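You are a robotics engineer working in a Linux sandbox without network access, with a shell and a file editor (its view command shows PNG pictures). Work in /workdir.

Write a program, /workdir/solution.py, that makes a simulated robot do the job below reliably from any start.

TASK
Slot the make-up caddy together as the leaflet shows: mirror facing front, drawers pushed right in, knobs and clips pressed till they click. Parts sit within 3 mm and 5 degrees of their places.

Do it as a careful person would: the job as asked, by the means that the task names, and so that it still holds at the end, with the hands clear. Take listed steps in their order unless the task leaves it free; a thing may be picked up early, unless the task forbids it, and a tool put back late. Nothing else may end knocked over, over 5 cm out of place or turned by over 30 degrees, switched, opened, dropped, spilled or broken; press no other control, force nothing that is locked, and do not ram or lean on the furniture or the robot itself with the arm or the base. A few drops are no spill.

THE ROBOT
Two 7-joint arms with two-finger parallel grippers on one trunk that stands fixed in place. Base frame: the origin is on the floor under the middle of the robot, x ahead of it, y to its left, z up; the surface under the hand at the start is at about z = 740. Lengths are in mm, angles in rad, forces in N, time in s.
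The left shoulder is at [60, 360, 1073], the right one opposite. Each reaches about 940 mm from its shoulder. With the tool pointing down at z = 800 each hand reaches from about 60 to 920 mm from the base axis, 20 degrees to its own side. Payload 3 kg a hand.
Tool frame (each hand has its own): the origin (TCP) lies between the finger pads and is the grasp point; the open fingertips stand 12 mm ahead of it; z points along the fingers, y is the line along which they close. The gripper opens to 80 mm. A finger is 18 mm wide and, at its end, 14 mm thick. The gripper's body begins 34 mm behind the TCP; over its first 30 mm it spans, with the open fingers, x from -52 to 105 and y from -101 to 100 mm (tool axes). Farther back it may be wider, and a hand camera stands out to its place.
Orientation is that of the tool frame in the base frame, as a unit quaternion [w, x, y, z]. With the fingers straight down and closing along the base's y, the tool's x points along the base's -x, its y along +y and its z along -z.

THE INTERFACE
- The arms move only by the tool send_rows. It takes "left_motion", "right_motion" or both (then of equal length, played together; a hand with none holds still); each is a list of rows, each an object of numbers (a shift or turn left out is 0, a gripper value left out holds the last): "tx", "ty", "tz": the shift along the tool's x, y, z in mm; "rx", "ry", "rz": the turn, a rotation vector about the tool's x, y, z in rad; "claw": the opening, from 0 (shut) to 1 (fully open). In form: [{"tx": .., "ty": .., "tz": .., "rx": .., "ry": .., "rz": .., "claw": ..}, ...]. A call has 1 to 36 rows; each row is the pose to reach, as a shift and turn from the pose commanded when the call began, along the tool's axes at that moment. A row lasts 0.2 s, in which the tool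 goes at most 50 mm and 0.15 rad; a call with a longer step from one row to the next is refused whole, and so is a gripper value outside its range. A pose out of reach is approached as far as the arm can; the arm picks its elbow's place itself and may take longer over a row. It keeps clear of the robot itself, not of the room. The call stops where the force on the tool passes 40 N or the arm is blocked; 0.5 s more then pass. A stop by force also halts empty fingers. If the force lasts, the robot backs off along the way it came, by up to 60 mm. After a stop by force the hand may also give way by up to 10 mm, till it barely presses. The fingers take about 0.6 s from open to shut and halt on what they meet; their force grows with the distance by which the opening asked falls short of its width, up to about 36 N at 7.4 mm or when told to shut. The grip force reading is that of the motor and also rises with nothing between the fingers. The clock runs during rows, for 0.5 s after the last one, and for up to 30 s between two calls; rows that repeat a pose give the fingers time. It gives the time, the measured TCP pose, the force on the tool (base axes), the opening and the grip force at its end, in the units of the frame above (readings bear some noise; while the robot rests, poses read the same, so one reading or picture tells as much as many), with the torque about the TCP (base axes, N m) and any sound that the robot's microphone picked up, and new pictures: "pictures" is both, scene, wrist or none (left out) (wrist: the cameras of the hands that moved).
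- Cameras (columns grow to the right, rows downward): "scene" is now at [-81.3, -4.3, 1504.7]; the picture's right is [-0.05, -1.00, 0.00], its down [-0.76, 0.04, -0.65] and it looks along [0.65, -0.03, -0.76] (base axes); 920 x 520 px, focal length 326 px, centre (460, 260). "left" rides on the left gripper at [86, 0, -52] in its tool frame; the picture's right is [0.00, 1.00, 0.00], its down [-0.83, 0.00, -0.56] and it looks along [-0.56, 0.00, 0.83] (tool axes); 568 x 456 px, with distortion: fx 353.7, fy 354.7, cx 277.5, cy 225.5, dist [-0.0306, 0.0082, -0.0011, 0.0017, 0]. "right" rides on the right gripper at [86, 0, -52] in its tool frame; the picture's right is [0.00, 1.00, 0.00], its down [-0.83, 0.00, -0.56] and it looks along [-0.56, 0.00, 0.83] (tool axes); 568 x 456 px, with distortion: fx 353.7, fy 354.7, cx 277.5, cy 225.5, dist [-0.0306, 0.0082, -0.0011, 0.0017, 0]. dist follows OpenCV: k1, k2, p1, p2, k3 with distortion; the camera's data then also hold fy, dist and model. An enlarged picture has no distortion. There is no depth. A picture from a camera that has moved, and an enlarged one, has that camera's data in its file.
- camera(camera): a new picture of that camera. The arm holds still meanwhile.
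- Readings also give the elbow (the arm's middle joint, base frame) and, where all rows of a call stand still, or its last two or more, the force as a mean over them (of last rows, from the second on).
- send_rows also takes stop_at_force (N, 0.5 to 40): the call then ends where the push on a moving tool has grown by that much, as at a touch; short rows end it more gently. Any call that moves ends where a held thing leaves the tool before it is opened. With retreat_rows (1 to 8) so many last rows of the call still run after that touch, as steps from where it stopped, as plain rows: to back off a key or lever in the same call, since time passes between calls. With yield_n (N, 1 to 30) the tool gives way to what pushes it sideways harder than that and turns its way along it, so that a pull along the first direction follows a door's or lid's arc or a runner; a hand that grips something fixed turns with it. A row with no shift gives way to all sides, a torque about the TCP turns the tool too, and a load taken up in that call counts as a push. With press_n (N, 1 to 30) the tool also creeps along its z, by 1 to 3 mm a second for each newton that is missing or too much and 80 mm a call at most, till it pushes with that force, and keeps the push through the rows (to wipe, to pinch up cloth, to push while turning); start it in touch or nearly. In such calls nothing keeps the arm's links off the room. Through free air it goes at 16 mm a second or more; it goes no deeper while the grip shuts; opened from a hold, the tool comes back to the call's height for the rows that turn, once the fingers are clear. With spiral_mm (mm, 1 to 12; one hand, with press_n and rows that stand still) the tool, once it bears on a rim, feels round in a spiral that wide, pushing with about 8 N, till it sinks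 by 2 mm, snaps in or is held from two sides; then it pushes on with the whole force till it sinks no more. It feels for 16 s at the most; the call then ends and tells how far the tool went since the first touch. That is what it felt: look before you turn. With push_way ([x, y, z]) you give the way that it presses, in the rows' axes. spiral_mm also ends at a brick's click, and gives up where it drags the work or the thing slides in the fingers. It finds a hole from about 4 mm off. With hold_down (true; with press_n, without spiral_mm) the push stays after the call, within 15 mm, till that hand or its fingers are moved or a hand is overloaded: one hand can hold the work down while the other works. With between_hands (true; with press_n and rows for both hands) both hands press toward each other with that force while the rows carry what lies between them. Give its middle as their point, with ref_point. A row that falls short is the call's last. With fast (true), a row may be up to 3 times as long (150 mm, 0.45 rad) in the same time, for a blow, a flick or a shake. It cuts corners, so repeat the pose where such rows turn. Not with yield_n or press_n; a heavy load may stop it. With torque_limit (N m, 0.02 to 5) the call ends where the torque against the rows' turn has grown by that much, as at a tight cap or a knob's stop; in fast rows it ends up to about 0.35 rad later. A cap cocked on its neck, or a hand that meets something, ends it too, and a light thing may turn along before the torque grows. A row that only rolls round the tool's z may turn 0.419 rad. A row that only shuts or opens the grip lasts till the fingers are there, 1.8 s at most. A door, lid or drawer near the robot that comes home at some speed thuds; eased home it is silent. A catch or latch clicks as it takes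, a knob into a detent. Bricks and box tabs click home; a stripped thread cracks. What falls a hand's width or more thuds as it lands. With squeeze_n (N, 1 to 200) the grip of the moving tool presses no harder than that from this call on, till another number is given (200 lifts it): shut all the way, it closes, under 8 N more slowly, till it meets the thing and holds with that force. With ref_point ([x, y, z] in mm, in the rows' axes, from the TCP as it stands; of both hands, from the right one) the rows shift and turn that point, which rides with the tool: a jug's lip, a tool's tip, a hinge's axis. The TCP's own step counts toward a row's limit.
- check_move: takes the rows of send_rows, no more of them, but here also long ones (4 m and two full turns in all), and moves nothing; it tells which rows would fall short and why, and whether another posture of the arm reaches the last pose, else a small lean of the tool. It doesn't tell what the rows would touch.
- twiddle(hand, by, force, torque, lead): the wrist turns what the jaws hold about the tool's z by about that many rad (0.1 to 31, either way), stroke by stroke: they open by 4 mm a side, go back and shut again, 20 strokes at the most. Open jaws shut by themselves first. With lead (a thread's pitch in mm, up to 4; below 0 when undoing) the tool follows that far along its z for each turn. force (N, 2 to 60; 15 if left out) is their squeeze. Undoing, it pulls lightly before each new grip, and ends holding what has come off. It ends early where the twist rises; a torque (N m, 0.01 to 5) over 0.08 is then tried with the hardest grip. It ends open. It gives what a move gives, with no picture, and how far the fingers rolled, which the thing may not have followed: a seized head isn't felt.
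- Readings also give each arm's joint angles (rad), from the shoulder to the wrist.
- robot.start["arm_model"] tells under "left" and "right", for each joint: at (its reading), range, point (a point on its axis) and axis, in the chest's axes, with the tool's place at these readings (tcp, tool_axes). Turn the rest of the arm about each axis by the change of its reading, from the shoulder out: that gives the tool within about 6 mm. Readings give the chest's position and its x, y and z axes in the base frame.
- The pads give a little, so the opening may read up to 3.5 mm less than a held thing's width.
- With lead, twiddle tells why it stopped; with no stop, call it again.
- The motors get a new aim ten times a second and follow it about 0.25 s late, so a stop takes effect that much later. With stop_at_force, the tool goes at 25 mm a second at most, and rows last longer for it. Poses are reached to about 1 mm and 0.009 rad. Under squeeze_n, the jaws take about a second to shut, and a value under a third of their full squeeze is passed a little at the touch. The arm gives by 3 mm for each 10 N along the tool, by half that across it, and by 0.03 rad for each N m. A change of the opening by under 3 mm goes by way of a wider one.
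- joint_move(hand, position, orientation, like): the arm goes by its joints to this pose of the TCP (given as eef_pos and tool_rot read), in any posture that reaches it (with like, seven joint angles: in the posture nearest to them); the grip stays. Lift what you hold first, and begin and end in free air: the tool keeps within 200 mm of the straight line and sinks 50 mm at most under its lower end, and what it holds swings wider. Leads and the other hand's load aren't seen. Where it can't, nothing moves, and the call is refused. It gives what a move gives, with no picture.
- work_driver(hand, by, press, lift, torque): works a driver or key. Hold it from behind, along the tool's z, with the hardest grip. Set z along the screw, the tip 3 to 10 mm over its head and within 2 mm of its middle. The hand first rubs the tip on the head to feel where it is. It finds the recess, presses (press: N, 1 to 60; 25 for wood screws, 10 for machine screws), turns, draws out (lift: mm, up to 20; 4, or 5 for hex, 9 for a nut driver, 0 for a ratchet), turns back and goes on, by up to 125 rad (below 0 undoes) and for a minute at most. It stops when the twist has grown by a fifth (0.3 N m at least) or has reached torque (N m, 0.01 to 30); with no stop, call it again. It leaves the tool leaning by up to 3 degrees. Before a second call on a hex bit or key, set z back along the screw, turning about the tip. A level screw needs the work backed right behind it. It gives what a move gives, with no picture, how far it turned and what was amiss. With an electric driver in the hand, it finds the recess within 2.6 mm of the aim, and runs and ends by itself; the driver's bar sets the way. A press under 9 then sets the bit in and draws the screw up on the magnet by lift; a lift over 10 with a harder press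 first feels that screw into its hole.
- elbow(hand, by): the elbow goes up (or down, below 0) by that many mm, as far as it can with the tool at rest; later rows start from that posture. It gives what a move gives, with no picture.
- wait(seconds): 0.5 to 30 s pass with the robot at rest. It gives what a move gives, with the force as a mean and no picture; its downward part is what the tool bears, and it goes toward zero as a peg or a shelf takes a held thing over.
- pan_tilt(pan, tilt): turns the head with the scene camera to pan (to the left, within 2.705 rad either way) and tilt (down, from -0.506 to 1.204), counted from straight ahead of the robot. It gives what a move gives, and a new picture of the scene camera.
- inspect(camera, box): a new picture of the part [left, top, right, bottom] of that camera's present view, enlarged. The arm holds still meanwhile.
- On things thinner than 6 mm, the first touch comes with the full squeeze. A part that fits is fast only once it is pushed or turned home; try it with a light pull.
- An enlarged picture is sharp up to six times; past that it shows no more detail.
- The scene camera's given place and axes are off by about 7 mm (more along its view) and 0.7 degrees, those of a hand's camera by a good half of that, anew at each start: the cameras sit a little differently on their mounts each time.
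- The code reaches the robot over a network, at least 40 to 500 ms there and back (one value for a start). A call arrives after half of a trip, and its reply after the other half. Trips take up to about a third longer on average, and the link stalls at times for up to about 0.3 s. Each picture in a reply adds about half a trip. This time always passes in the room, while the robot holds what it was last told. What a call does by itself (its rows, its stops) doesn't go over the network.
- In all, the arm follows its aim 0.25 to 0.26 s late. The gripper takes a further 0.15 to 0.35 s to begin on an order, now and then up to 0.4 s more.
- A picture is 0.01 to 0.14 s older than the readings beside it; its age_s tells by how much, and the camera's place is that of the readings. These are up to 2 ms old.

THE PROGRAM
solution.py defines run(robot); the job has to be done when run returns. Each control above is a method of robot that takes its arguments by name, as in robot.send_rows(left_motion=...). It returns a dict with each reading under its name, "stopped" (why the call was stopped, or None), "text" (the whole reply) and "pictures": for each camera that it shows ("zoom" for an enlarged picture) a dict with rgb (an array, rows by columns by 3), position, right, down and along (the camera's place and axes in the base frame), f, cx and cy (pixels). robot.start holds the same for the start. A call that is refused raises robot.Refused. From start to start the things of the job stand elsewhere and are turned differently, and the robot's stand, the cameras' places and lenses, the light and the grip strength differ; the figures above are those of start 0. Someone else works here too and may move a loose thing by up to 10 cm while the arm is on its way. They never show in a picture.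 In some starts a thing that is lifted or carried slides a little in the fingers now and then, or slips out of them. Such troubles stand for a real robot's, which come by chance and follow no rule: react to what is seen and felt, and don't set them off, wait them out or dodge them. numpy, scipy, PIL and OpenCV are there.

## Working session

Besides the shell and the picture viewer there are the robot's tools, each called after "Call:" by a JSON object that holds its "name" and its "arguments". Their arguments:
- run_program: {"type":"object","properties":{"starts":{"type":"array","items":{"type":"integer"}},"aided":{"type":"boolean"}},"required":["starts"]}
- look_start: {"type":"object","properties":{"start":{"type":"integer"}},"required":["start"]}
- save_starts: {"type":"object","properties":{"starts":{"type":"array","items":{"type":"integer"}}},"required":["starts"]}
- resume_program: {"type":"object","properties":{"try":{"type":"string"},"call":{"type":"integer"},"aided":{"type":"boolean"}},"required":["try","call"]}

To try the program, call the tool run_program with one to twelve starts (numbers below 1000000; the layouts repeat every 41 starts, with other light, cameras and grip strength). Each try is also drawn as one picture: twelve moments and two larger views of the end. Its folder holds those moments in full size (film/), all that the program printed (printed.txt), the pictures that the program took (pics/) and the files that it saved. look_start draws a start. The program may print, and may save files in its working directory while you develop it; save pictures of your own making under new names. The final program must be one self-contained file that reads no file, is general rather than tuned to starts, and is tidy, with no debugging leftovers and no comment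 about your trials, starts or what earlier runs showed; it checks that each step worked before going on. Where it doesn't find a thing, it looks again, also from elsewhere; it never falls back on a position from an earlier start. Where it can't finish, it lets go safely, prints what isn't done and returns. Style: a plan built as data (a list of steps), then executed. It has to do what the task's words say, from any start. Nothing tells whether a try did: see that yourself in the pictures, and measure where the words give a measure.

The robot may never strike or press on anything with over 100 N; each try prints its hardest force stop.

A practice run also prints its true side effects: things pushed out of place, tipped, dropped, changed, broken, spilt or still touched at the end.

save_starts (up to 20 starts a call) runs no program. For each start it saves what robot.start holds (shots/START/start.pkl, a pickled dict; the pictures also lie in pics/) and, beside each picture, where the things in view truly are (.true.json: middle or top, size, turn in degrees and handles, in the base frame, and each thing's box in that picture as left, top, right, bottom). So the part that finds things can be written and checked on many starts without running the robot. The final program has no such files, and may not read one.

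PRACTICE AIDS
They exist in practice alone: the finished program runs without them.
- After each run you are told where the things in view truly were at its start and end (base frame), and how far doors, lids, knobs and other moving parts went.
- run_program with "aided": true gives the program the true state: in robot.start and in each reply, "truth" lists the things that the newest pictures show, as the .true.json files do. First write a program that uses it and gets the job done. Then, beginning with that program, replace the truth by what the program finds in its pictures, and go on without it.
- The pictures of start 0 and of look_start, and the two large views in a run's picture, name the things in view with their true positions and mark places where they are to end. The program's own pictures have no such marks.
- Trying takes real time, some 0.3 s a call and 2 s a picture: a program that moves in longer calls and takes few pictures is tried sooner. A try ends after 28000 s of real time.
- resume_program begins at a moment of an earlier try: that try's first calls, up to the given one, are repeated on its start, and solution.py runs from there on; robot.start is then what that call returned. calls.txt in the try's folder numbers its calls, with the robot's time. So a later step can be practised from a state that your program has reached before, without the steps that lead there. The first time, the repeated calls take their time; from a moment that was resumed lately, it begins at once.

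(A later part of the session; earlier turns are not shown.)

```bash
cd /workdir; cat src/20_shapes.py; cat dev/wrap.py; cat dev/show.sh
```

```text
# ---------------------------------------------------------------------- solids

def rectangle(x0, x1, y0, y1, cut=0.):
    """The corners of a rectangle, anticlockwise; cut takes that much off each corner."""
    if not cut:
        return [(x0, y0), (x1, y0), (x1, y1), (x0, y1)]
    return [(x0, y0 + cut), (x0 + cut, y0), (x1 - cut, y0), (x1, y0 + cut),
            (x1, y1 - cut), (x1 - cut, y1), (x0 + cut, y1), (x0, y1 - cut)]


def rounded(x0, x1, y0, y1, radius):
    corners = [(x1 - radius, y1 - radius), (x0 + radius, y1 - radius),
               (x0 + radius, y0 + radius), (x1 - radius, y0 + radius)]
    return [(x + radius * np.cos(a), y + radius * np.sin(a)) for k, (x, y) in enumerate(corners)
            for a in np.radians(90 * k + np.linspace(0, 90, 5))]


def spaced(a, b, step):
    """Points spread evenly between a and b, half a step off both."""
    count = max(1, int(round(np.linalg.norm(np.subtract(b, a)) / step)))
    return np.add(a, (np.arange(count)[:, None] + .5) / count * np.subtract(b, a))


def thinned(items, most):
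    return items[np.linspace(0, len(items) - 1, min(most, len(items))).astype(int)]


class Outline:
    """A polygon (anticlockwise) with holes, and a map of the distance to it."""
    CELL = .25

    def __init__(self, outer, holes=()):
        self.loops = [np.array(outer, float)] + [np.array(hole, float)[::-1] for hole in holes]
        self.low, self.high = self.loops[0].min(0), self.loops[0].max(0)
        self.map = None
        self.plain = not holes and len(outer) == 4 and all(
            (np.isin(corner, [self.low, self.high])).all() for corner in self.loops[0])
        if not self.plain:
            columns, rows = np.ceil((self.high - self.low + 20) / self.CELL).astype(int)
            inside = np.zeros((rows, columns), np.uint8)
            cv2.fillPoly(inside, [np.int32((loop - self.low + 10) / self.CELL * 16) for loop in self.loops],
                         1, shift=4)
            within = cv2.distanceTransform(inside, cv2.DIST_L2, 5)
            without = cv2.distanceTransform(1 - inside, cv2.DIST_L2, 5)
            self.map = (without - within + inside) * self.CELL

    def distance(self, xy):
        if self.plain:
            return box_distance(*np.moveaxis(np.maximum(self.low - xy, xy - self.high), -1, 0))
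        near = np.clip(xy, self.low - 9, self.high + 9)
        cell = ((near - self.low + 10) / self.CELL + .5).astype(int)
        value, beyond = self.map[cell[..., 1], cell[..., 0]], box_distance(*np.moveaxis(abs(xy - near), -1, 0))
        return np.where(beyond > 0, np.sqrt(value ** 2 + beyond ** 2 + 18 * beyond), value)

    def sides(self):
        """Each side's two ends, its outward normal and that of the side before it."""
        for loop in self.loops:
            ends = np.roll(loop, -1, 0)
            normals = unit((ends - loop)[:, ::-1] * [1, -1])
            yield from zip(loop, ends, normals, np.roll(normals, 1, 0))


def box_distance(a, b):
    """Signed distance to a box, from how far a point lies outside it along two axes."""
    return np.sqrt(np.maximum(a, 0) ** 2 + np.maximum(b, 0) ** 2) + np.minimum(np.maximum(a, b), 0)


def edge(a, b, one, other, hollow=False):
    """Samples of an edge: place, direction, the two faces' normals, is it sharp, is it hollow."""
    rest = np.r_[unit(np.subtract(b, a)), one, other, np.dot(one, other) < .8 or one is other, hollow]
    return [np.r_[point, rest] for point in spaced(a, b, 2.5)]


class Prism:
    """An outline drawn out along the z axis of the given pose."""

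    def __init__(self, outer, z0, z1, holes=(), pose=np.eye(4)):
        self.outline, self.z0, self.z1 = Outline(outer, holes), z0, z1
        self.pose, self.back = pose, inv(pose)
        self.low, self.high = np.r_[self.outline.low, z0], np.r_[self.outline.high, z1]

    def distance(self, local):
        along = np.maximum(self.z0 - local[..., 2], local[..., 2] - self.z1)
        return box_distance(self.outline.distance(local[..., :2]), along)

    def edges(self):
        rows = []
        for a, b, normal, before in self.outline.sides():
            for z, face in ((self.z0, (0, 0, -1)), (self.z1, (0, 0, 1))):
                rows += edge((*a, z), (*b, z), (*normal, 0), face)
            hollow = before[0] * normal[1] < before[1] * normal[0]
            rows += edge((*a, self.z0), (*a, self.z1), (*normal, 0), (*before, 0), hollow)
        return rows

    def skin(self, step):
        rim = np.vstack([np.vstack([a, spaced(a, b, step)]) for a, b, _, _ in self.outline.sides()])
        grid = np.stack(np.meshgrid(*[spaced([a], [b], step)[:, 0] for a, b in
                                      zip(self.outline.low, self.outline.high)]), -1).reshape(-1, 2)
        grid = grid[self.outline.distance(grid) < 0]
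        levels = np.linspace(self.z0, self.z1, int(np.ceil((self.z1 - self.z0) / step)) + 1)
        layers = [(rim, z) for z in levels] + [(grid, self.z0), (grid, self.z1)]
        return np.vstack([np.c_[xy, np.full(len(xy), z)] for xy, z in layers])


class Turned:
    """A profile of (radius, z), from the bottom up, spun about the z axis."""
    pose = back = np.eye(4)

    def __init__(self, profile):
        self.profile = np.array(profile, float)
        self.outline = Outline(np.vstack([self.profile, self.profile[::-1] * [-1, 1]]))
        (radius, z1), z0 = self.outline.high, self.outline.low[1]
        self.low, self.high = np.array([-radius, -radius, z0]), np.array([radius, radius, z1])

    def distance(self, local):
        return self.outline.distance(np.stack([np.hypot(local[..., 0], local[..., 1]), local[..., 2]], -1))

    def edges(self):
        def spun(rz, angle):
            return np.array([rz[0] * np.cos(angle), rz[0] * np.sin(angle), rz[1]])
        rows, half = [], np.pi / 20
        for a, b, normal, before in list(self.outline.sides())[:len(self.profile)]:
            hollow = before[0] * normal[1] < before[1] * normal[0]
            for angle in np.arange(20) * 2 * half:
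                rows += edge(spun(a / [np.cos(half), 1], angle - half), spun(a / [np.cos(half), 1], angle + half),
                             spun(normal, angle), spun(before, angle), hollow)
                if b[0] > 0 and abs(normal[0]) > .3:
                    rows += edge(spun(a, angle), spun(b, angle), spun(normal, angle - half), spun(normal, angle + half))
        return rows

    def skin(self, step):
        rz = np.vstack([self.profile] + [spaced(a, b, step) for a, b in zip(self.profile, self.profile[1:])])
        return np.vstack([np.c_[rz[:, :1] * [np.cos(a), np.sin(a)], rz[:, 1]] for a in np.arange(12) * np.pi / 6])


class Balls:
    pose = back = np.eye(4)

    def __init__(self, centres, radii):
        self.centres, self.radii = centres, radii
        self.low, self.high = (centres - radii[:, None]).min(0), (centres + radii[:, None]).max(0)

    def distance(self, local):
        x, y, z = np.moveaxis(local, -1, 0).copy()
        return reduce(np.minimum, (np.sqrt((x - a) ** 2 + (y - b) ** 2 + (z - c) ** 2) - radius
                                   for (a, b, c), radius in zip(self.centres, self.radii)))


UPRIGHT = frame(rx=90)      # lays an outline into the x-z plane; its z is then the part's -y


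def block(x0, x1, y0, y1, z0, z1):
    return Prism(rectangle(x0, x1, y0, y1), z0, z1)


def board(outline, thickness=5.):
    return Prism(outline, -thickness / 2, thickness / 2, pose=UPRIGHT)


def marking(loop, z, pose=np.eye(4)):
    """The edges (anticlockwise) of something drawn on, or cut into, a face that looks along the pose's z."""
    face = pose[:3, 2]
    corners = place(pose, [(*xy, z) for xy in loop])
    return np.array([row for a, b in zip(corners, np.roll(corners, -1, 0)) for row in edge(a, b, face, face)])


def flush(edges, solids):
    """Which of the edges don't show, since one of the solids carries one of their faces on."""
    def filled(one, other):
        points = edges[:, :3] + .6 * (one * edges[:, 6:9] + other * edges[:, 9:12])
        return np.any([np.zeros(len(edges))] + [solid.distance(place(solid.back, points)) < 0 for solid in solids], 0)
    return (filled(1, -1) | filled(-1, 1)) & ~filled(1, 1)


class Shape:
    """The solids that make up one rigid thing. rests are the poses in which it lies over a spot on the table.
    flip is the axis about which half a turn changes nothing but the place of its mark, if it has one.
    A face counts as marked if it shows more than the given contrast."""

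    def __init__(self, colour, solids, rests=(), mark=None, flip=None, contrast=.25, step=4.):
        self.colour, self.solids, self.rests, self.mark, self.contrast = colour, solids, rests, mark, contrast
        corners = np.vstack([place(s.pose, list(itertools.product(*zip(s.low, s.high)))) for s in solids])
        self.low, self.high = corners.min(0), corners.max(0)
        self.middle, self.size = (self.low + self.high) / 2, np.linalg.norm(self.high - self.low)
        self.flip = frame(*self.middle, **{'r' + flip: 180}) @ frame(*-self.middle) if flip else np.eye(4)
        self.edges, self.skin = np.zeros((0, 14)), None
        if step:
            self.skin = np.vstack([place(s.pose, s.skin(step)) for s in solids])
        if colour:
            tables = [] if mark is None else [mark]
            for solid in solids:
                table = np.array(solid.edges())
                table[:, :12] = (table[:, :12].reshape(-1, 4, 3) @ solid.pose[:3, :3].T).reshape(-1, 12)
                table[:, :3] += solid.pose[:3, 3]
                tables.append(table[~flush(table, [other for other in solids if other is not solid])])
            self.edges = np.vstack(tables)

    def standing(self, attitude):
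        """The pose, turned as that one is, in which the shape stands on the level z = 0 over the origin."""
        turned = frame(*-place(attitude, self.middle)) @ attitude
        return raised(turned, -place(turned, self.skin)[:, 2].min())

    def nearness(self, points, within):
        """The distance from each point to the shape, capped at within."""
        result = np.full(len(points), float(within))
        near = np.flatnonzero(((points > self.low - within) & (points < self.high + within)).all(1))
        for solid in self.solids if len(near) else ():
            result[near] = np.minimum(result[near], solid.distance(place(solid.back, points[near])))
        return result

    def screening(self, points, eye):
        """How far before each point an eye at that place meets the shape; 0 where it sees the point."""
        result = np.zeros(len(points))
        for solid in self.solids:
            start = place(solid.back, points)
            way = unit(place(solid.back, eye) - start) + 1e-9
            a, b = (solid.low - start) / way, (solid.high - start) / way
            enter = np.maximum(np.minimum(a, b).max(1), 0)
            leave = np.minimum(np.maximum(a, b).min(1), np.linalg.norm(place(solid.back, eye) - start, axis=1))
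            crossing = np.flatnonzero(leave > enter + .3)
            for cross in (crossing[k:k + 1000] for k in range(0, len(crossing), 1000)):
                along = enter[cross, None] + (leave - enter)[cross, None] * np.linspace(.02, .98, 24)
                depth = solid.distance(start[cross, None] + along[..., None] * way[cross, None])
                result[cross] = np.maximum(result[cross], (along * (depth < -.2)).max(1))
        return result


class Body:
    """A shape somewhere in the room, by itself or riding on a parent."""

    def __init__(self, name, shape, pose=None, parent=None):
        self.name, self.shape, self.parent, self.local = name, shape, parent, pose
        self.last_seen, self.clicked, self.seated = None, False, False

    @property
    def pose(self):
        return self.local if self.parent is None else self.parent.pose @ self.local

    @pose.setter
    def pose(self, pose):
        self.local = pose if self.parent is None else inv(self.parent.pose) @ pose

    @property
    def known(self):
        return self.local is not None and getattr(self.parent, 'known', True)

    @property
    def middle(self):
        return place(self.pose, self.shape.middle)

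    @property
    def points(self):
        return place(self.pose, thinned(self.shape.skin, 400))

    def ride_on(self, parent):
        pose, self.parent = self.pose, parent
        self.pose = pose

    def lose(self):
        if self.known:
            self.last_seen = self.pose
        self.parent = self.local = None


def room_for(points, poses, obstacles, within):
    """How near the points, carried to each of the poses, come to the obstacles, up to within."""
    reach = np.linalg.norm(points, axis=1).max() + within
    result = np.full(len(poses), float(within))
    for body in obstacles:
        local = inv(body.pose) @ poses
        near = np.flatnonzero(body.shape.nearness(local[:, :3, 3], reach) < reach)
        if len(near):
            found = body.shape.nearness(place(local[near], points).reshape(-1, 3), within)
            result[near] = np.minimum(result[near], found.reshape(len(near), -1).min(1))
    return result


# ---------------------------------------------------------------------- the kit

def tab(x0, x1):
    return [(x0, 0), (x0, -5), (x0 + 1.5, -7.5), (x1 - 1.5, -7.5), (x1, -5), (x1, 0)]


def notch(x, mouth, end, half=2.9):
    """A notch with a flared mouth, as met on the way anticlockwise round a board."""
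    s = 1 if end < mouth else -1
    side = [(half + 2, mouth), (half, mouth - 4 * s), (half, end)]
    return [(x + s * dx, z) for dx, z in side] + [(x - s * dx, z) for dx, z in side[::-1]]


FLAT = [frame(z=2.5, rx=90), frame(z=2.5, rx=-90)]      # how a board lies


def post_wall(rail_side):
    outline = [(-58, 0), *tab(-36, 24), (58, 0), (58, 87), (56, 89), *notch(47, 89, 42), (33.6, 89),
               (29.8, 125), (29.8, 159), (28.3, 160.5), *notch(20, 160.5, 138), (11.3, 160.5), (9.8, 159),
               (9.8, 125), (6, 89), (-24, 89), (-24, 93.5), (-25.5, 95.8), (-42.5, 95.8), (-44, 93.5),
               (-44, 89), (-56, 89), (-58, 87)]
    rail = block(-50, 42, *sorted([2.5 * rail_side, 7.5 * rail_side]), 38.8, 43.8)
    return Shape('white', [board(outline), rail], FLAT)


def pocket_board(top_line, notch_top):
    return Shape('pink', [board([(-36, 0), *tab(-26, 14), *notch(26, 0, notch_top), (36, 0), *top_line])], FLAT)


def arch(half, shoulder, top):
    return [(half * np.cos(a), shoulder + (top - shoulder) * np.sin(a)) for a in np.linspace(0, np.pi, 17)]


ARROW = [(10, -15), (-10, -15), (-10, -33), (-25, -33), (0, -55), (25, -33), (10, -33)]
BASE = Shape('white', [block(-126, 126, -64, 64, -12, 0)], [frame(z=12)], marking(ARROW, 0), 'z')
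RIGHT_POST_WALL, LEFT_POST_WALL = post_wall(1), post_wall(-1)
SIDE_WALL = Shape('white', [board([
    (-58, 0), *tab(-36, 24), (58, 0), (58, 80), (55, 84), *notch(47, 84, 41.5), (35, 84), (25, 80.5),
    (4.9, 67), *notch(0, 66, 31.5)[1:-1], (-4.9, 64), (-20, 58),
    (-41.1, 48), *notch(-46, 46, 21.5)[1:-1], (-50.9, 45), (-55, 45), (-58, 42)])], FLAT)
< truncated lines 320-364 >
...       ('right pocket front', POCKET_FRONT, frame(-45, -48, 13.5, rz=-90)),
        ('left pocket front', POCKET_FRONT, frame(-45, 48, 13.5, rz=90)),
        ('right divider', DIVIDER, frame(0, -48, 13.5, rz=-90)), ('left divider', DIVIDER, frame(0, 48, 13.5, rz=90)),
        ('mirror', MIRROR, frame(44, 0, 6, rz=-90))]),
    ('back rack', rack(80, 270), frame(-22, 0), [('back board', BACK_BOARD, frame(22, 0, 6, rz=-90))]),
    ('stand', STAND, frame(-67, -284), [])]

# What the hands keep away from, in the racks' frame.
SURROUNDINGS = [
    ('table', block(-580, 400, -490, 1500, -60, 0)),
    ('room wall', block(-900, 600, -700, -478, -700, 1200)),
    ('leaflet', Prism([(24, 0), (400, 0), (400, 260), (173, 260)], -1200, 260, pose=UPRIGHT)),
    ('other things', block(-330, 400, 545, 1500, 0, 90))]
WORK_AREA = (-575, 20), (-485, 520)


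# ===== development wrapper =====
import os, pickle, time, traceback, copy, base64, zlib, sys
np.set_printoptions(precision=2, suppress=True, linewidth=170)
class Dev:
    n = 0; calls = 0; clock = 0.; truth = {}; f = None; quiet = 0; bench = None; t0 = time.time(); keep = True; gave_up = 0
def log(*a):
    if Dev.f is None: Dev.f = open('log.txt', 'w')
    print(*a, file=Dev.f, flush=True)
def say(*a): log(*a); print(*a)
def overlay(view, bodies, scene):
    im = np.clip(view.rgb[..., ::-1] * 1.2, 0, 255).astype(np.uint8); k = 1.5
    im = cv2.resize(im, None, fx=k, fy=k, interpolation=cv2.INTER_CUBIC)
    P, D = view.edges_of(bodies, scene) if bodies else ([], [])
    if len(P):
        px, d, n = view.across(P, D); off, cl = view.nearest_edge(px, n, 1.5)
        ok = (cl > .3) & (abs(off) < 2.5 * np.hypot(.4, .15 * view.focal / d))
        for p, o in zip(px, ok): cv2.circle(im, tuple(np.int32(((p + .5) * k - .5) * 16)), 14, (0, 255, 0) if o else (0, 0, 255), -1, cv2.LINE_AA, 4)
    return np.ascontiguousarray(im[::-1, ::-1]) if view.pose[2, 1] > 0 else im
SHAPES = {id(v): k for k, v in list(globals().items()) if isinstance(v, Shape)}
SHAPES.update({id(r[1]): f'RACKS[{i}][1]' for i, r in enumerate(RACKS)})
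def pack(b): return (b.name, SHAPES.get(id(b.shape)) or ((b.shape.solids[0].centres, b.shape.solids[0].radii) if isinstance(b.shape.solids[0], Balls) else None), b.pose)
def packview(v): return dict(png=cv2.imencode('.webp', v.rgb, [cv2.IMWRITE_WEBP_QUALITY, 97])[1], f=v.focal, c=v.centre, pose=v.pose, screens=[pack(b) for b in v.screens], cast=v.cast)
_init = View.__init__
def _vinit(self, picture, pose, screens=(), cast=(0, 0)): _init(self, picture, pose, screens, cast); self.cast = cast
View.__init__ = _vinit
_fit, _seek = fit, seek
def fit(guesses, views, scene):
    Dev.n += 1; tag = f'f{Dev.n:03d}'
    pickle.dump(dict(views=[packview(v) for v in views], scene=[pack(b) for b in scene], guesses=[([pack(b) for b in g.bodies], g.spread, g.anchor) for g in guesses]), open(tag + '.pkl', 'wb'))
    t = time.time(); r = _fit(guesses, views, scene)
    log(f'  {tag} {time.time() - t:.1f}s', *[f'| {g.bodies[0].name} {g.step} sup {g.support:.2f} n {g.seen}' for g in guesses])
    ims = [overlay(v, sum((g.bodies for g in guesses), []), scene) for v in views]
    cv2.imwrite(tag + '.jpg', np.hstack([cv2.resize(i, (i.shape[1] * 684 // i.shape[0], 684)) for i in ims]), [1, 88])
    return r
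_track = track
def track(bodies, spread, widening, views, scene, anchor=None):
    global fit
    Dev.n += 1; tag = f'f{Dev.n:03d}'; P0 = bodies[0].pose; M0 = bodies[0].middle
    pickle.dump(dict(views=[packview(v) for v in views], scene=[pack(b) for b in scene], guesses=[([pack(b) for b in bodies], spread, anchor)]), open(tag + '.pkl', 'wb'))
    t = time.time(); logged, fit = fit, _fit
    try: r = _track(bodies, spread, widening, views, scene, anchor)
    finally: fit = logged
    A = frame(*M0) if anchor is None else anchor
    log(f'  {tag} {time.time() - t:.1f}s track {bodies[0].name} {untwist(inv(A) @ bodies[0].pose @ inv(P0) @ A)} sup {r:.2f}')
    ims = [overlay(v, bodies, scene) for v in views]
    cv2.imwrite(tag + '.jpg', np.hstack([cv2.resize(i, (i.shape[1] * 684 // i.shape[0], 684)) for i in ims]), [1, 88])
    return r
def seek(group, views, others, spot, radius, inside, hint=None):
    Dev.n += 1; tag = f'f{Dev.n:03d}'
    pickle.dump(dict(views=[packview(v) for v in views], scene=[pack(b) for b in others], find=(group[0].name, SHAPES[id(group[0].shape)]), riders=[(b.name, SHAPES[id(b.shape)], b.local) for b in group[1:]], spot=spot, radius=radius, hint=hint, racks=Dev.bench.racks), open(tag + '.pkl', 'wb'))
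    t = time.time(); q, pose = _seek(group, views, others, spot, radius, inside, hint)
    log(f'  {tag} {time.time() - t:.1f}s seek {group[0].name} views {len(views)} r {radius:.0f} q {q:.2f}', None if pose is None else untwist(pose))
    b = [] if pose is None else [Body('x', group[0].shape, pose)]
    ims = [overlay(v, b, b + others) for v in views]
    cv2.imwrite(tag + '.jpg', np.hstack([cv2.resize(i, (i.shape[1] * 684 // i.shape[0], 684)) for i in ims]), [1, 88])
    return q, pose
_mc = mark_contrast
def mark_contrast(view, body, scene):
    r = _mc(view, body, scene)
    if r is not None: log(f'  mark {body.name} {r:.2f}', untwist(body.pose))
    return r
_meeting = meeting
def meeting(bench, giver, grasps, later):
    t = time.time(); Dev.quiet += 1
    try: r = _meeting(bench, giver, grasps, later)
    finally: Dev.quiet -= 1
    log(f'  meeting {time.time() - t:.1f}s {len(grasps)} grasps', r and (untwist(r[0]), untwist(r[1].pose))); return r
def logged(name, quiet=False):
    f = globals()[name]
    def g(*a, **k):
        t = time.time(); log(f'  > {name}', *[getattr(x, 'name', None) or getattr(x, 'part', '') for x in a[1:] if not isinstance(x, np.ndarray)]); r = f(*a, **k); log(f'  < {name} {time.time() - t:.0f}s', getattr(r, 'name', r)); return r
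    globals()[name] = g
for _n in ('hand_over', 'pick_up', 'set_aside', 'lay_down', 'shift_home', 'push_home', 'make_room', 'drag', 'free_up'): logged(_n)
_regroup = regroup
def regroup(bench, label):
    log('  > regroup')
    try: _regroup(bench, label)
    except Exception as e: log('TROUBLE in regroup', e if isinstance(e, Trouble) else traceback.format_exc()); raise
    log('  < regroup')
class Capped(BaseException): pass
CAP = 1500; Dev.began = 1e9
class Tap:
    def __init__(s, robot): s._r = robot; s.start = robot.start; s.Refused = robot.Refused
    def __getattr__(s, name):
        def call(**kw):
            if Dev.clock - Dev.began > CAP: raise Capped()
            try: r = getattr(s._r, name)(**kw); Dev.calls += 1
            except s.Refused as e: log('REFUSED', name, kw.get('hand'), np.array(kw.get('position', 0)), np.array(kw.get('like', 0)), str(e)[:200]); raise
            tr = r.get('truth'); tr = tr.get('things') if isinstance(tr, dict) else tr
            if tr: Dev.truth = tr
            if 'clock' in r: Dev.clock = r['clock']; Dev.began = min(Dev.began, Dev.clock)
            h = kw.get('hand') or ('left' if 'left_motion' in kw else 'right' if 'right_motion' in kw else None)
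            if h:
                rows = kw.get(h + '_motion') or [{}]; opt = {k: v for k, v in kw.items() if not k.endswith('_motion') and k not in ('hand', 'position', 'orientation', 'like')}
                last = np.array([rows[-1].get(k, 0) for k in ('tx', 'ty', 'tz')])
                extra = [l for l in r['text'].split('\n') if (':' not in l[:22] or 'ound' in l) and 'joints allow' not in l and l != r['stopped']] + [f'{k}={v}' for k, v in r.items() if not k.startswith(('left', 'right', 'chest', 'head')) and not k.startswith('stop') and k not in ('clock', 'text', 'pictures', 'truth')]
                log(f'#{Dev.calls} {Dev.clock:.1f} {h[0]} {name[:5]} n{len(rows)} {last.round(1)}', rows[-1].get('claw', ''), opt or '', '->', np.array(r[h + '_eef_pos']), 'F', np.array(r[h + '_wrist_force']), 'T', np.array(r[h + '_torque']), 'w', r[h + '_grip_width'], ('STOP ' + r['stopped'].replace('the force on the tool changed by as much as was asked', 'force').split('; the commanded')[0]) if r['stopped'] else '', ' '.join(extra)[:300])
            return r
        return call
_line, _jump = Hand.line, Hand.jump
def watch(h, q, q0):
    b = Dev.bench; dev = abs(q - h.joints).max()
    wall = h.clearance(h.pose[None], h.joints[None], b.surroundings[1:2], 60)[0] if b.surroundings else 99
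    if dev > Dev.dev or wall < 8: log(f'   posture {h.name[0]} dev {dev:.2f} wall {wall:.0f} from', q0, 'want', q, 'got', h.joints)
def line(h, *poses, **k):
    if due(h):
        _line(h, h.aimed @ twist(untwist(inv(h.aimed) @ poses[0]) * Dev.dice.random())); drop(h)
    q0, p0 = h.joints, h.pose; r = _line(h, *poses, **k)
    q = h.arm.follow(np.array([[p0, *between(p0, h.pose, 25)]]), q0[None])[0][0, -1]; watch(h, q, q0); return r
def jump(h, pose, q):
    if due(h):
        q = h.joints + (q - h.joints) * Dev.dice.random(); _jump(h, h.arm.forward(q[None])[0][0], q); drop(h)
    q0 = h.joints
    try: _jump(h, pose, q)
    finally: watch(h, q, q0)
Hand.line, Hand.jump, Dev.dev = line, jump, .2
_binit = Bench.__init__
def _bench(self, robot, jobs): _binit(self, robot, jobs); Dev.bench = self
Bench.__init__ = _bench
_ls = least_squares
def least_squares(*a, **k):
    r = _ls(*a, **k); log('  ls', r.x, 'rms', np.std(r.fun[:-18]) * .4); return r
def state_of(b):
    par = lambda p: None if p is None else p.name
    return dict(things=[(n, SHAPES[id(t.shape)], t.local, par(t.parent)) for n, t in b.things.items()], racks=b.racks, calls=Dev.calls,
                cams={c.name: (c.mount, c.cast, c.focal, c.centre, c.size) for c in (b.left.camera, b.right.camera, b.head)},
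                loads={h.name: h.load and h.load.name for h in (b.left, b.right)}, arms={h.name: h.arm.__dict__ for h in (b.left, b.right)})
def restore(b, st):
    hands = {'left': b.left, 'right': b.right}
    b.things = {n: Body(n, eval(s), l) for n, s, l, p in st['things']}
    for n, s, l, p in st['things']: b[n].parent = hands.get(p) or b.things.get(p); b[n].seated = b[n].clicked = p == 'base'
    set_racks(b, st['racks'])
    b.head = Camera.__new__(Camera); b.head.name, b.head.robot = 'scene', b.robot
    for c in (b.left.camera, b.right.camera, b.head): c.mount, c.cast, c.focal, c.centre, c.size = st['cams'][c.name]
    for n, h in hands.items(): h.load = b.things.get(st['loads'][n])
    Dev.calls = st['calls']
_rate = best_grasp
def best_grasp(bench, hand, part, *a):
    t = time.time(); m, g = _rate(bench, hand, part, *a)
    if not Dev.quiet and sys._getframe(1).f_code.co_name != 'moves': log(f'  grasp {time.time() - t:.1f}s {m:.1f}', hand.name, part.name, g and f'{g.pose[:3, 3]} z {g.pose[:3, 2]} x {g.pose[:3, 0]} turn {g.turn} lean {g.lean}')
    return m, g
_mis = misplacement
def misplacement(bench, part, views):
    H = bench.jobs[part.name].home; r = _mis(bench, part, views); log('  PLACED', part.name, untwist(frame(*-H[:3, 3]) @ part.local @ inv(H) @ frame(*H[:3, 3])), np.array(r)); return r
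_sight = sight
def sight(bench, hand, job, views):
    r = _sight(bench, hand, job, views); log('  sight: mates off', untwist(inv(bench['base'].pose) @ r)[:3], 'in hand', untwist(hand.load.local @ hand.grasp.pose)); return r
DROPS = {}      # part name -> number of the carrying move in which the fingers open
NDROPS = 0; DROPPABLE = ()
def plan_drops(start):
    dice = Dev.dice = np.random.default_rng(int(abs(sum(start['left_eef_pos']) * 1000 + sum(start['right_eef_pos']) * 77)) + NDROPS)
    for name in dice.choice(DROPPABLE, NDROPS, replace=False) if NDROPS else (): DROPS[str(name)] = int(dice.integers(1, 6))
    if DROPS: say('drops planned', DROPS)
def due(h):
    if h.load and h.load.name in DROPS and Dev.label == h.load.name and Dev.carrying:
        DROPS[h.load.name] -= 1
        return DROPS[h.load.name] <= 0
def drop(h):
    part = h.load; DROPS.pop(part.name); say('DEV DROP', part.name, 'from', part.middle.round())
    h.spread(FULL_OPENING); h.call('wait', seconds=1); h.load = None; part.lose()
    raise Trouble('dev drop')
_set_in, _post = set_in, post_observer
def set_in(bench, hand, job):
    Dev.carrying = True
    try: return _set_in(bench, hand, job)
    finally: Dev.carrying = False
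def post_observer(bench, hand, *a):
    if hand.load and hand.load.name in DROPS: drop(hand)
    return _post(bench, hand, *a)
Dev.carrying, Dev.label = False, None
KEEP_GOING = True
_persist = persist
def persist(bench, label, action, *a):
    Dev.began = Dev.clock or 1e9
    ok = _persist(bench, label, action, *a)
    if not ok and KEEP_GOING and label != 'find the parts':
        say('GAVE UP', label); Dev.gave_up += 1
        for b in bench.things.values():
            if b.local is None: b.local = frame(2000, 0, 0)
        withdraw(bench)
        return Dev.gave_up < 3 and 'wall' not in label and 'turn' not in label
    return ok
RESUME = None; STOP = None; HOOK = None
_run = run
def run(robot):
    if RESUME:
        st = pickle.loads(zlib.decompress(base64.b64decode(RESUME))); start = dict(robot.start)
        start.update(arm_model=st['arm_model'], pictures={h: dict(position=[0, 0, 0], along=[0, 0, 1], down=[0, 1, 0], f=1, cx=0, cy=0, rgb=np.zeros((2, 2, 3))) for h in ('left', 'right')})
        if 'left_eef_pos' not in start: start.update({k: v for k, v in robot.wait(seconds=.5).items() if k != 'pictures'})
        tap = Tap(robot); tap.start = start
    else: tap = Tap(robot)
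    plan_drops(tap.start)
    def wrapped(k, label, action):
        def go(bench, *a):
            if RESUME and k == FIRST and not bench.things: restore(bench, st)
            if k and not os.path.exists(f'state{k:02d}.pkl'):
                pickle.dump(dict(state_of(bench), k=k, arm_model=tap.start['arm_model']), open(f'state{k:02d}.pkl', 'wb'))
            Dev.label = label; log(f'== step {k} {label} calls {Dev.calls} clock {Dev.clock:.0f} real {time.time() - Dev.t0:.0f}')
            try: return action(bench, *a)
            except Exception as e:
                log('TROUBLE', e if isinstance(e, Trouble) else traceback.format_exc())
                raise
        return go
    PLAN[:] = [(s[0], wrapped(k, s[0], s[1]), *s[2:]) for k, s in enumerate(PLAN)][FIRST if RESUME else 0:STOP]
    if HOOK: PLAN.append(('hook', wrapped(STOP or 99, 'hook', HOOK)))
    try: _run(tap)
    except Exception: say(traceback.format_exc())
    except Capped: say('CAPPED at', Dev.label)
    log(f'end clock {Dev.clock:.0f} real {time.time() - Dev.t0:.0f} calls {Dev.calls} rss {__import__("resource").getrusage(0).ru_maxrss // 1024} cpu {time.process_time():.0f}')
    b = Dev.bench
    for t in b.scene: log(t.name, getattr(t.parent, 'name', None), untwist(t.local))
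#!/bin/bash
# show.sh RUN FROM [TO]
sed -n "/== step $2 /,/== step ${3:-99} \|^end clock/p" /workdir/runs/$1*/log.txt | grep -v "send_ n1 .*w [2-8][0-9]\.\|joint n1.*w [0-9.]* *$" | sed "s/ T \[[^]]*\]//; s/{'stop_at_force': \([0-9.]*\)}/<\1>/; s/  */ /g; s/send_ //" | cut -c1-${W:-170}
```

```bash
cd /workdir; sed -n 318,366p src/20_shapes.py; sed -n 286,375p src/30_vision.py
```

```text
    (4.9, 67), *notch(0, 66, 31.5)[1:-1], (-4.9, 64), (-20, 58),
    (-41.1, 48), *notch(-46, 46, 21.5)[1:-1], (-50.9, 45), (-55, 45), (-58, 42)])], FLAT)
BACK_BOARD = Shape('pink', [board([
    (-123.5, 0), *[p for x in (-113.5, -48.5, 48.5, 113.5) for p in notch(x, 0, 42.5)],
    (123.5, 0), (123.5, 81), (120.5, 84), (-120.5, 84), (-123.5, 81)])], FLAT)
DIVIDER = pocket_board([(36, 61), (33, 64), (-36, 64)], 32.4)
POCKET_FRONT = pocket_board([(36, 41), (33, 44), (9.5, 44), (1, 37), (-13.5, 37), (-21.5, 44), (-36, 44)], 22.4)
SHELF = Shape('pink', [Prism(rectangle(-45.5, 45.5, -47.5, 47.5), 0, 5,
                             [rounded(8, 33, -22, 22, 3), rounded(-33, -8, -22, 22, 3)])],
              [frame(z=16), frame()], flip='y')
WINDOW_BOARD = Shape('white', [Prism(
    [(-60, -50.75), (60, -50.75), (60, 11), (45.5, 11), (45.5, 50.75), (-45.5, 50.75), (-45.5, 11), (-60, 11)], 0, 5,
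    [rounded(-27, 27, -29, 31, 3), rectangle(45.7, 51.3, -37.3, -16.7), rectangle(-51.3, -45.7, -37.3, -16.7)])],
    [frame(z=16), frame()], flip='y')
DRAWER = Shape('purple', [Prism(rectangle(-45, 45, -50, 50), 0, 37, [rectangle(-41.5, 41.5, -45, 46.5)]),
                          block(-41.5, 41.5, -45, 46.5, 0, 3)],
               [frame(), frame(z=37, rx=180), frame(z=45, ry=90), frame(z=50, rx=90)],
               marking(rectangle(-3, 3, 15.5, 21.5), 50, UPRIGHT), 'z')
MIRROR = Shape('purple', [board([
    (-42.3, 7), (-35.3, 0), (35.3, 0), (42.3, 7), (42.3, 26), (56, 26), (56, 38), (42.3, 38),
    *arch(42.3, 46, 74), (-42.3, 38), (-56, 38), (-56, 26), (-42.3, 26)])],
    FLAT, marking([(-36, 16.5), (36, 16.5), *arch(36, 45, 67)], 3, UPRIGHT), 'z')
KNOB_ON_ITS_SIDE = frame(z=6.5, ry=88)
KNOB = Shape('brass', [Turned([(1.3, -6), (2.2, -4.5), (2.2, 0), (6, 0), (6, 1), (3, 1.2), (3, 6.5), (7, 9),
                               (7, 14.5), (5.5, 16)])], [frame(z=22), frame(z=16, rx=180), KNOB_ON_ITS_SIDE], step=2)
CLIP = Shape('brass', [block(-12.5, 12.5, -5, 5, 0, 12.5)], [frame(), frame(z=5, rx=90)],
             marking(rectangle(-10.3, 10.3, -2.8, 2.8), 0, frame(rx=180)), 'x', contrast=.8, step=2)
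CUP_MOUTH = rounded(-21.7, 21.7, -16.7, 16.7, 4)
CUP = Shape('teal', [Prism(rounded(-24, 24, -19, 19, 6), 1.5, 99.5), Prism(rounded(-21, 21, -16, 16, 3), 0, 1.5)],
            [frame(), frame(z=19, rx=90), frame(z=24, ry=90)], marking(CUP_MOUTH, 99.5), 'x')
CUP_BERTH = Shape(None, [block(-36, 36, -31, 31, 0, 112)], step=0)      # the cup tips easily


def rack(length, width):
    return Shape('brown', [block(-length / 2, length / 2, -width / 2, width / 2, 0, 22)], step=8)


STAND = Shape('brown', [block(-54, 54, -123, 123, 0, 3)], step=8)

# The racks are screwed down together. Their frame lies on the table under the back board,
# with x away from the robot. Each rack is listed with the parts that stand in it.
RACKS = [
    ('wall rack', rack(134, 160), frame(-215, 250), [
        ('right post wall', RIGHT_POST_WALL, frame(0, -63, 13.5)), ('left post wall', LEFT_POST_WALL, frame(0, -21, 13.5)),
        ('right side wall', SIDE_WALL, frame(0, 21, 13.5)), ('left side wall', SIDE_WALL, frame(0, 63, 13.5))]),
    ('pocket rack', rack(126, 194), frame(-47, 267), [
        ('right pocket front', POCKET_FRONT, frame(-45, -48, 13.5, rz=-90)),
        ('left pocket front', POCKET_FRONT, frame(-45, 48, 13.5, rz=90)),
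        ('right divider', DIVIDER, frame(0, -48, 13.5, rz=-90)), ('left divider', DIVIDER, frame(0, 48, 13.5, rz=90)),
        for body in [*known, *view.screens]:
            found = body.shape.screening(place(inv(body.pose), far), place(inv(body.pose), eye))
            alike[found > before] = body.shape.colour in (colour, None)
            before = np.maximum(before, found)
        depth = view.project(far + unit(eye - far) * before[:, None])[1]
        self.depth, alike = (np.kron(image.reshape(grid.shape[:2]), np.ones((3, 3), np.uint8))[:view.size[1], :view.size[0]]
                             for image in (depth, alike))
        self.mask = cv2.morphologyEx(np.uint8(view.mask(colour)), cv2.MORPH_OPEN, np.ones((3, 3))) > 0
        self.fresh = self.mask & (pixels_to(alike > 0) > 2 + 1.5 * view.focal / self.depth)
        self.to_colour, self.to_fresh = pixels_to(self.mask), pixels_to(self.fresh)
        drawn = np.zeros(self.mask.shape, np.uint8)
        points, directions = view.edges_of(known, known)
        ends = view.project(points[:, None] + directions[:, None] * [[-1.3], [1.3]])[0]
        cv2.polylines(drawn, np.int32(ends), False, 1)
        self.known_edge = pixels_to(drawn > 0) < 1.5 + .7 * view.focal / self.depth
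        self.to_edge = view.edge_map(colour)

    def meet(self, points, tolerance):
        """The points' pixels, whether each is in sight, and the tolerance in pixels."""
        pixels, depth = self.view.project(points)
        shown = self.view.holds(pixels) & (depth < self.view.look_up(self.depth, pixels) + 4)
        return pixels, shown, np.maximum(tolerance * self.view.focal / depth, 1.2)

    def colour_score(self, points, tolerance):
        pixels, shown, slack = self.meet(points, tolerance)
        near, fresh = (1 / (1 + (self.view.look_up(image, pixels) / slack) ** 2) for image in (self.to_colour, self.to_fresh))
        return shown * (near + .7 * fresh - .7)

    def edge_score(self, points, ahead, tolerance):
        pixels, shown, slack = self.meet(points, tolerance)
        along = self.view.project(ahead)[0] - pixels
        kinds = np.round(np.arctan2(along[..., 0], -along[..., 1]) / np.pi * DIRECTIONS).astype(int) % DIRECTIONS
        near = 1 / (1 + (self.view.look_up(self.to_edge, pixels, kinds) / slack) ** 2)
        return shown * ~self.view.look_up(self.known_edge, pixels) * (near - .3)

    def tally(self, body):
        """In mm2 or so: what should show of the body, how much of that has its colour,
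        the fresh pixels round it, and how much of those it explains."""
        pixels, shown, slack = self.meet(body.points, .7)
        coloured = shown & (self.view.look_up(self.to_colour, pixels) < slack)
        around = self.view.project(padded(body.points, 3 + body.shape.size / 10))[0]
        hull = cv2.fillConvexPoly(np.zeros(self.mask.shape, np.uint8), cv2.convexHull(np.int32(around)), 1)
        fresh = np.argwhere(self.fresh & (hull > 0))[:, ::-1]
        if len(fresh) < 20:
            return shown.mean(), coloured.mean(), 0, 0
        explained = hidden_from(self.view.pose[:3, 3], self.view.on_level(thinned(fresh, 400), self.level - 9), [body])
        share = len(fresh) / hull.sum()
        return shown.mean(), coloured.mean(), share, share * explained.mean()


def seek(group, views, others, spot, radius, inside, hint=None):
    """Looks for the group's first body round a spot on the table, where inside allows. With one view it is taken
    to be at rest, with more it may be in any pose. Returns how sure the find is, and the body's pose."""
    body, before, level = group[0], group[0].local, spot[2]
    shape, dice = body.shape, np.random.default_rng(len(others) + len(views))
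    clues = [Clue(view, shape.colour, others, level) for view in views]
    centred = frame(*-shape.middle)
    skin = place(centred, thinned(shape.skin, 50))
    edges = thinned(shape.edges[(shape.edges[:, 12] > 0) & (shape.edges[:, 13] == 0)], 50)
    edges = place(centred, [edges[:, :3], edges[:, :3] + edges[:, 3:6] * .1])

    def score(poses, tolerance):
        return np.concatenate([score_some(poses[k:k + 1000], tolerance) for k in range(0, len(poses), 1000)])

    def score_some(poses, tolerance):
        points, (on_edges, ahead) = place(poses, skin), (place(poses, ends) for ends in edges)
        sunk = np.maximum(level - 1 - points[..., 2].min(1), 0)
        return sum(clue.colour_score(points, tolerance).mean(1) + clue.edge_score(on_edges, ahead, tolerance).mean(1)
                   - sunk / tolerance / 5 for clue in clues)

    # Each way of lying is a height and a tilt for the shape's middle, and says which of the six axes are free.
    lying, tumbled = np.array([1, 1, 0, 0, 0, 1]), np.ones(6)
    ways = [(frame(*place(rest, shape.middle) * [0, 0, 1]) @ twist(untwist(rest) * [0, 0, 0, 1, 1, 1]), lying)
            for rest in shape.rests]
    if len(views) > 1:
        ways += [(pose, tumbled) for pose, _ in ways] + [(np.eye(4), tumbled), (None, tumbled), (None, tumbled)]
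    tolerance, seeds = max(shape.size / 14, 2), []
    for pose, freedom in ways:
        spots = spot + dice.uniform((-radius, -radius, 0), (radius, radius, 1e-9), (100000, 3))
        spots[:, 2] += dice.choice([25, 100, 180], len(spots)) * dice.random(len(spots)) * freedom[2]
        spots = spots[inside(spots)] + (0 if pose is None else pose[:3, 3])
        rating = sum(clue.colour_score(spots, tolerance) for clue in clues) / len(clues)
        spots = spots[np.argsort(-12 * rating - dice.gumbel(size=len(spots)))[:1000]].repeat(4, 0)
        poses = twist(np.c_[spots, np.zeros((len(spots), 2)), dice.uniform(-180, 180, len(spots))])
        poses[:, :3, :3] = poses[:, :3, :3] @ (
            Rotation.random(len(spots), random_state=dice).as_matrix() if pose is None else pose[:3, :3])
        poses = poses[np.argsort(-score(poses, tolerance))[:40]]
        seeds += [(pose, freedom) for pose in poses]
    poses, freedom = map(np.array, zip(*seeds))
    for shrink in .72 ** np.arange(9):
```

```bash
cd /workdir; W=170 dev/show.sh 037_start61 12 13 | grep -v "^#" | head -90
```

```text
== step 12 left divider calls 489 clock 927 real 739
 > make_room left divider
 grasp 0.1s -2.2 left left divider [ 1.5 0. 64. ] z [-0.34 0. -0.94] x [ 0.94 -0. -0.34] turn 0 lean 0
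 < make_room 0s left
 grasp 0.1s -2.2 left left divider [ 1.5 0. 64. ] z [-0.34 0. -0.94] x [ 0.94 -0. -0.34] turn 0 lean 0
 f107 0.3s | pocket rack [-0.13 -0.69 -1.19 0.01 0.03 -0. ] sup 0.77 n 507
 f108 0.1s | left divider [-0.21 0.04 -0.25 0.04 -0.05 -0.08] sup 1.00 n 117
DEV DROP left divider from [794. 191. 891.]
TROUBLE dev drop
 > regroup
 f109 0.1s track base [ 0.1 -0.48 0.05 0.03 -0.07 -0.13] sup 0.89
 f110 0.8s seek left divider views 1 r 200 q 0.18 [845.41 273.62 742.7 12.86 121.22 120.35]
 f111 2.0s seek left divider views 3 r 45 q 0.62 [884.5 294.49 742.55 63.3 -77.9 -77.94]
 < regroup
== step 12 left divider calls 520 clock 984 real 770
 grasp 0.0s -inf left left divider None
 > make_room left divider
 grasp 0.0s -inf left left divider None
 grasp 0.0s -inf left left divider None
 grasp 0.0s -inf left left divider None
 grasp 0.0s -inf left left divider None
 grasp 0.0s -inf left left divider None
 grasp 0.0s -inf left left divider None
 grasp 0.0s -inf left left divider None
 grasp 0.0s -inf left left divider None
 < make_room 0s None
 > pick_up left divider
 grasp 0.0s -8.2 left left divider [ 0. 10.5 52.11] z [-0. -1. -0.] x [-0. -0. 1.] turn 0 lean 0
 grasp 0.0s -inf right left divider None
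 grasp 0.0s -inf right left divider None
 grasp 0.0s -8.2 left left divider [ 0. 10.5 52.11] z [-0. -1. -0.] x [-0. -0. 1.] turn 0 lean 0
 f112 0.1s | left divider [ 0.34 -0.19 -0.33 -0.02 -0.15 0.05] sup 0.64 n 176
 < pick_up 11s True
 > hand_over left divider
 meeting 0.2s 187 grasps (array([575.77, -34.36, 963.97, 98.67, 128.4 , -32.51]), array([14.35, -0. , -5.51, 0. , 15. , 0. ]))
 grasp 0.1s -1.8 right left divider [14.35 -0. -5.51] z [0.26 0. 0.97] x [ 0.97 0. -0.26] turn 0 lean 0
 f113 0.2s | left divider [-0.86 -0.23 0.27 -0.17 -0.27 0.1 ] sup 0.65 n 244
 < hand_over 21s True
 > hand_over left divider
 meeting 0.3s 2 grasps (array([ 576.46, -118.78, 929.12, -36.55, 109.56, 102.85]), array([ 1.5 , 0. , 64. , 177.27, -0. , -31.26]))
 grasp 0.0s -2.3 left left divider [ 1.5 0. 64. ] z [-0.34 0. -0.94] x [ 0.94 -0. -0.34] turn 0 lean 0
 f114 0.2s | left divider [-0.11 0.15 -3.25 0.08 -1.93 0.04] sup 0.91 n 219
 < hand_over 25s True
 f115 0.1s track base [ 0.12 0.84 -0.37 0.03 -0.05 0.04] sup 0.90
 f116 0.5s track left divider [ 1.95 -0.16 -5.72 0.22 -1.34 -0. ] sup 0.60
 sight: mates off [-0. 0. 0.] in hand [ 1.33 -0.09 -6.9 0.29 -1.22 0.2 ]
 f117 0.1s track base [-0.16 0.16 -0.05 0.07 -0.06 0.05] sup 0.90
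 f118 0.3s track left divider [-0.02 -0.19 0.11 0.43 -0.51 0.18] sup 0.68
 sight: mates off [0. 0. 0.] in hand [ 1.52 -0.15 -6.81 0.43 -1.95 0.28]
 f119 0.1s track base [-0.03 0.03 0.07 0.06 -0.05 -0.02] sup 0.90
 f120 0.4s track left divider [-0.3 -0.28 0.19 0.37 0.49 0.23] sup 0.64
 sight: mates off [0. 0. 0.] in hand [ 1.05 -0.22 -6.74 0.43 -1.35 0.41]
 f121 0.1s track base [-0.12 0.39 -0.12 0.04 -0.02 -0.1 ] sup 0.89
 f122 0.4s track left divider [ 0.24 -0.16 -0.09 0.14 -0.2 0. ] sup 0.61
 sight: mates off [0. 0. 0.] in hand [ 1.55 -0.11 -6.75 0.2 -1.73 0.16]
TROUBLE the left divider does not go in
 > regroup
 f123 0.1s track base [ 0.32 -0.16 -0.47 0. -0.09 -0.19] sup 0.90
 < regroup
== step 12 left divider calls 605 clock 1149 real 931
 > hand_over left divider
 meeting 0.2s 301 grasps (array([ 622.93, 49.17, 966.68, -89.63, -148.27, 38.73]), array([-34.27, 0. , 17.01, 0. , 105. , 0. ]))
 grasp 0.0s -1.5 right left divider [-34.27 0. 17.01] z [ 0.97 0. -0.26] x [-0.26 0. -0.97] turn 0 lean 0
 f124 0.3s | left divider [ 1.16 0.29 0.67 -0.3 2.71 -0.68] sup 0.90 n 124
 < hand_over 32s True
 > hand_over left divider
 meeting 0.4s 2 grasps (array([ 600.35, -25.68, 924.82, -126.89, 93.98, 50.04]), array([ 1.5 , 0. , 64. , 177.27, -0. , -31.26]))
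 grasp 0.0s -2.3 left left divider [ 1.5 0. 64. ] z [-0.34 0. -0.94] x [ 0.94 -0. -0.34] turn 0 lean 0
 f125 0.2s | left divider [ 1.91 -0.02 -0.05 -0. 0.48 0.01] sup 0.90 n 238
 < hand_over 26s True
 f126 0.1s track base [-0.13 0.26 -0.43 0.02 -0.02 0. ] sup 0.90
 f127 0.3s track left divider [ 1.61 -0.15 -1.33 0.2 -4.29 0.06] sup 0.67
 sight: mates off [-0. 0. 0.] in hand [ 1.63 -0.07 -1.4 0.21 -4.37 0.16]
 f128 0.2s track base [-0.07 0.25 -0.02 0.04 -0.01 0.06] sup 0.89
 f129 1.0s track left divider [-0.69 -0.1 -0.25 0.26 -0.27 0.15] sup 0.66
 sight: mates off [0. 0. 0.] in hand [ 0.83 -0.06 -1.57 0.26 -4.21 0.29]
 f130 0.2s track base [-0.08 0. -0. -0. 0.02 -0.17] sup 0.89
 f131 0.4s track left divider [ 0.82 -0.1 -0.02 0.01 -0.76 0.01] sup 0.69
 sight: mates off [-0. 0. 0.] in hand [ 1.52 -0.07 -1.44 -0. -4.94 0.06]
 f132 0.1s track base [-0.09 0.28 -0.14 -0.02 0.01 -0.04] sup 0.90
 f133 0.4s track left divider [-0.29 -0.07 -0.1 0.15 0.45 -0.08] sup 0.67
 sight: mates off [-0. 0. 0.] in hand [ 0.92 -0.05 -1.45 0.1 -4.25 -0.03]
TROUBLE the left divider does not go in
 > regroup
 f134 0.1s track base [ 0.25 -0.03 -0.32 0.09 -0.01 -0.16] sup 0.89
 < regroup
== step 12 left divider calls 684 clock 1304 real 1093
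 > hand_over left divider
 meeting 0.2s 306 grasps (array([ 577.61, 214.72, 1000.76, 83.38, 114.11, -56.62]), array([-45.7, 0. , 28.7, 0. , 105. , 0. ]))
 grasp 0.0s -1.9 right left divider [-45.7 0. 28.7] z [ 0.97 0. -0.26] x [-0.26 0. -0.97] turn 0 lean 0
```

View /workdir/runs/037_start61/f111.jpg

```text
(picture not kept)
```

```bash
cd /workdir; ls dev; grep -l "find" dev/*.py | head -20; cat dev/sub.py; cat dev/build.py
```

```text
base.py
basepos.py
build.py
cal1.py
cal2.py
clipset.pkl
col.py
crop.py
dry.py
endstate.py
ex1.py
ex2.py
ex3.py
ex4.py
ex5.py
ex6.py
ex7.py
h_clip.py
h_err.py
h_flat.py
h_ik.py
h_shove.py
h_wall.py
lev.py
lib.py
meas.py
mont.py
replay.py
sheet.py
show.sh
stats.py
sub.py
t1.py
t10.py
t11.py
t12.py
t13.py
t14.py
t15.py
t16.py
t17.py
t18.py
t19.py
t19b.py
t2.py
t20.py
t21.py
t22.py
t3.py
t30.py
t31.py
t32.py
t33.py
t4.py
t40.py
t41.py
t42.py
t43.py
t44.py
t45.py
t46.py
t47.py
t5.py
t6.py
t7.py
t8.py
t9.py
wrap.py
dev/t16.py
dev/t5.py
dev/wrap.py
def sub(f,a,b,n=1):
    s=open(f).read(); assert s.count(a)>=1,(f,a); s=s.replace(a,b) if n==0 else s.replace(a,b,n); open(f,'w').write(s)
import glob,sys,argparse,zlib,base64,pickle
a=argparse.ArgumentParser(); a.add_argument('--final',action='store_true'); a.add_argument('--resume'); a.add_argument('--stop',type=int); a.add_argument('--hook'); a.add_argument('--first',type=int); a.add_argument('--set',default=''); a=a.parse_args()
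s=''.join(open(f).read() for f in sorted(glob.glob('/workdir/src/[0-9]*.py')))
if not a.final:
    s+=open('/workdir/dev/wrap.py').read()
    if a.resume:
        r,k=a.resume.split(':'); raw=open(glob.glob(f'/workdir/runs/{r}*/state{int(k):02d}.pkl')[0],'rb').read()
        s+=f'RESUME = {base64.b64encode(zlib.compress(raw))!r}\n'; s+=f'FIRST = {a.first or int(k)}\n'; print('resume at call',pickle.loads(raw)['calls'])
    s+=a.set+'\n'
    if a.stop: s+=f'STOP = {a.stop}\n'
    if a.hook: s+=open(f'/workdir/dev/{a.hook}').read()+'\nHOOK = hook\n'
compile(s,'solution.py','exec'); open('/workdir/solution.py','w').write(s); print(s.count('\n'),'lines')
```

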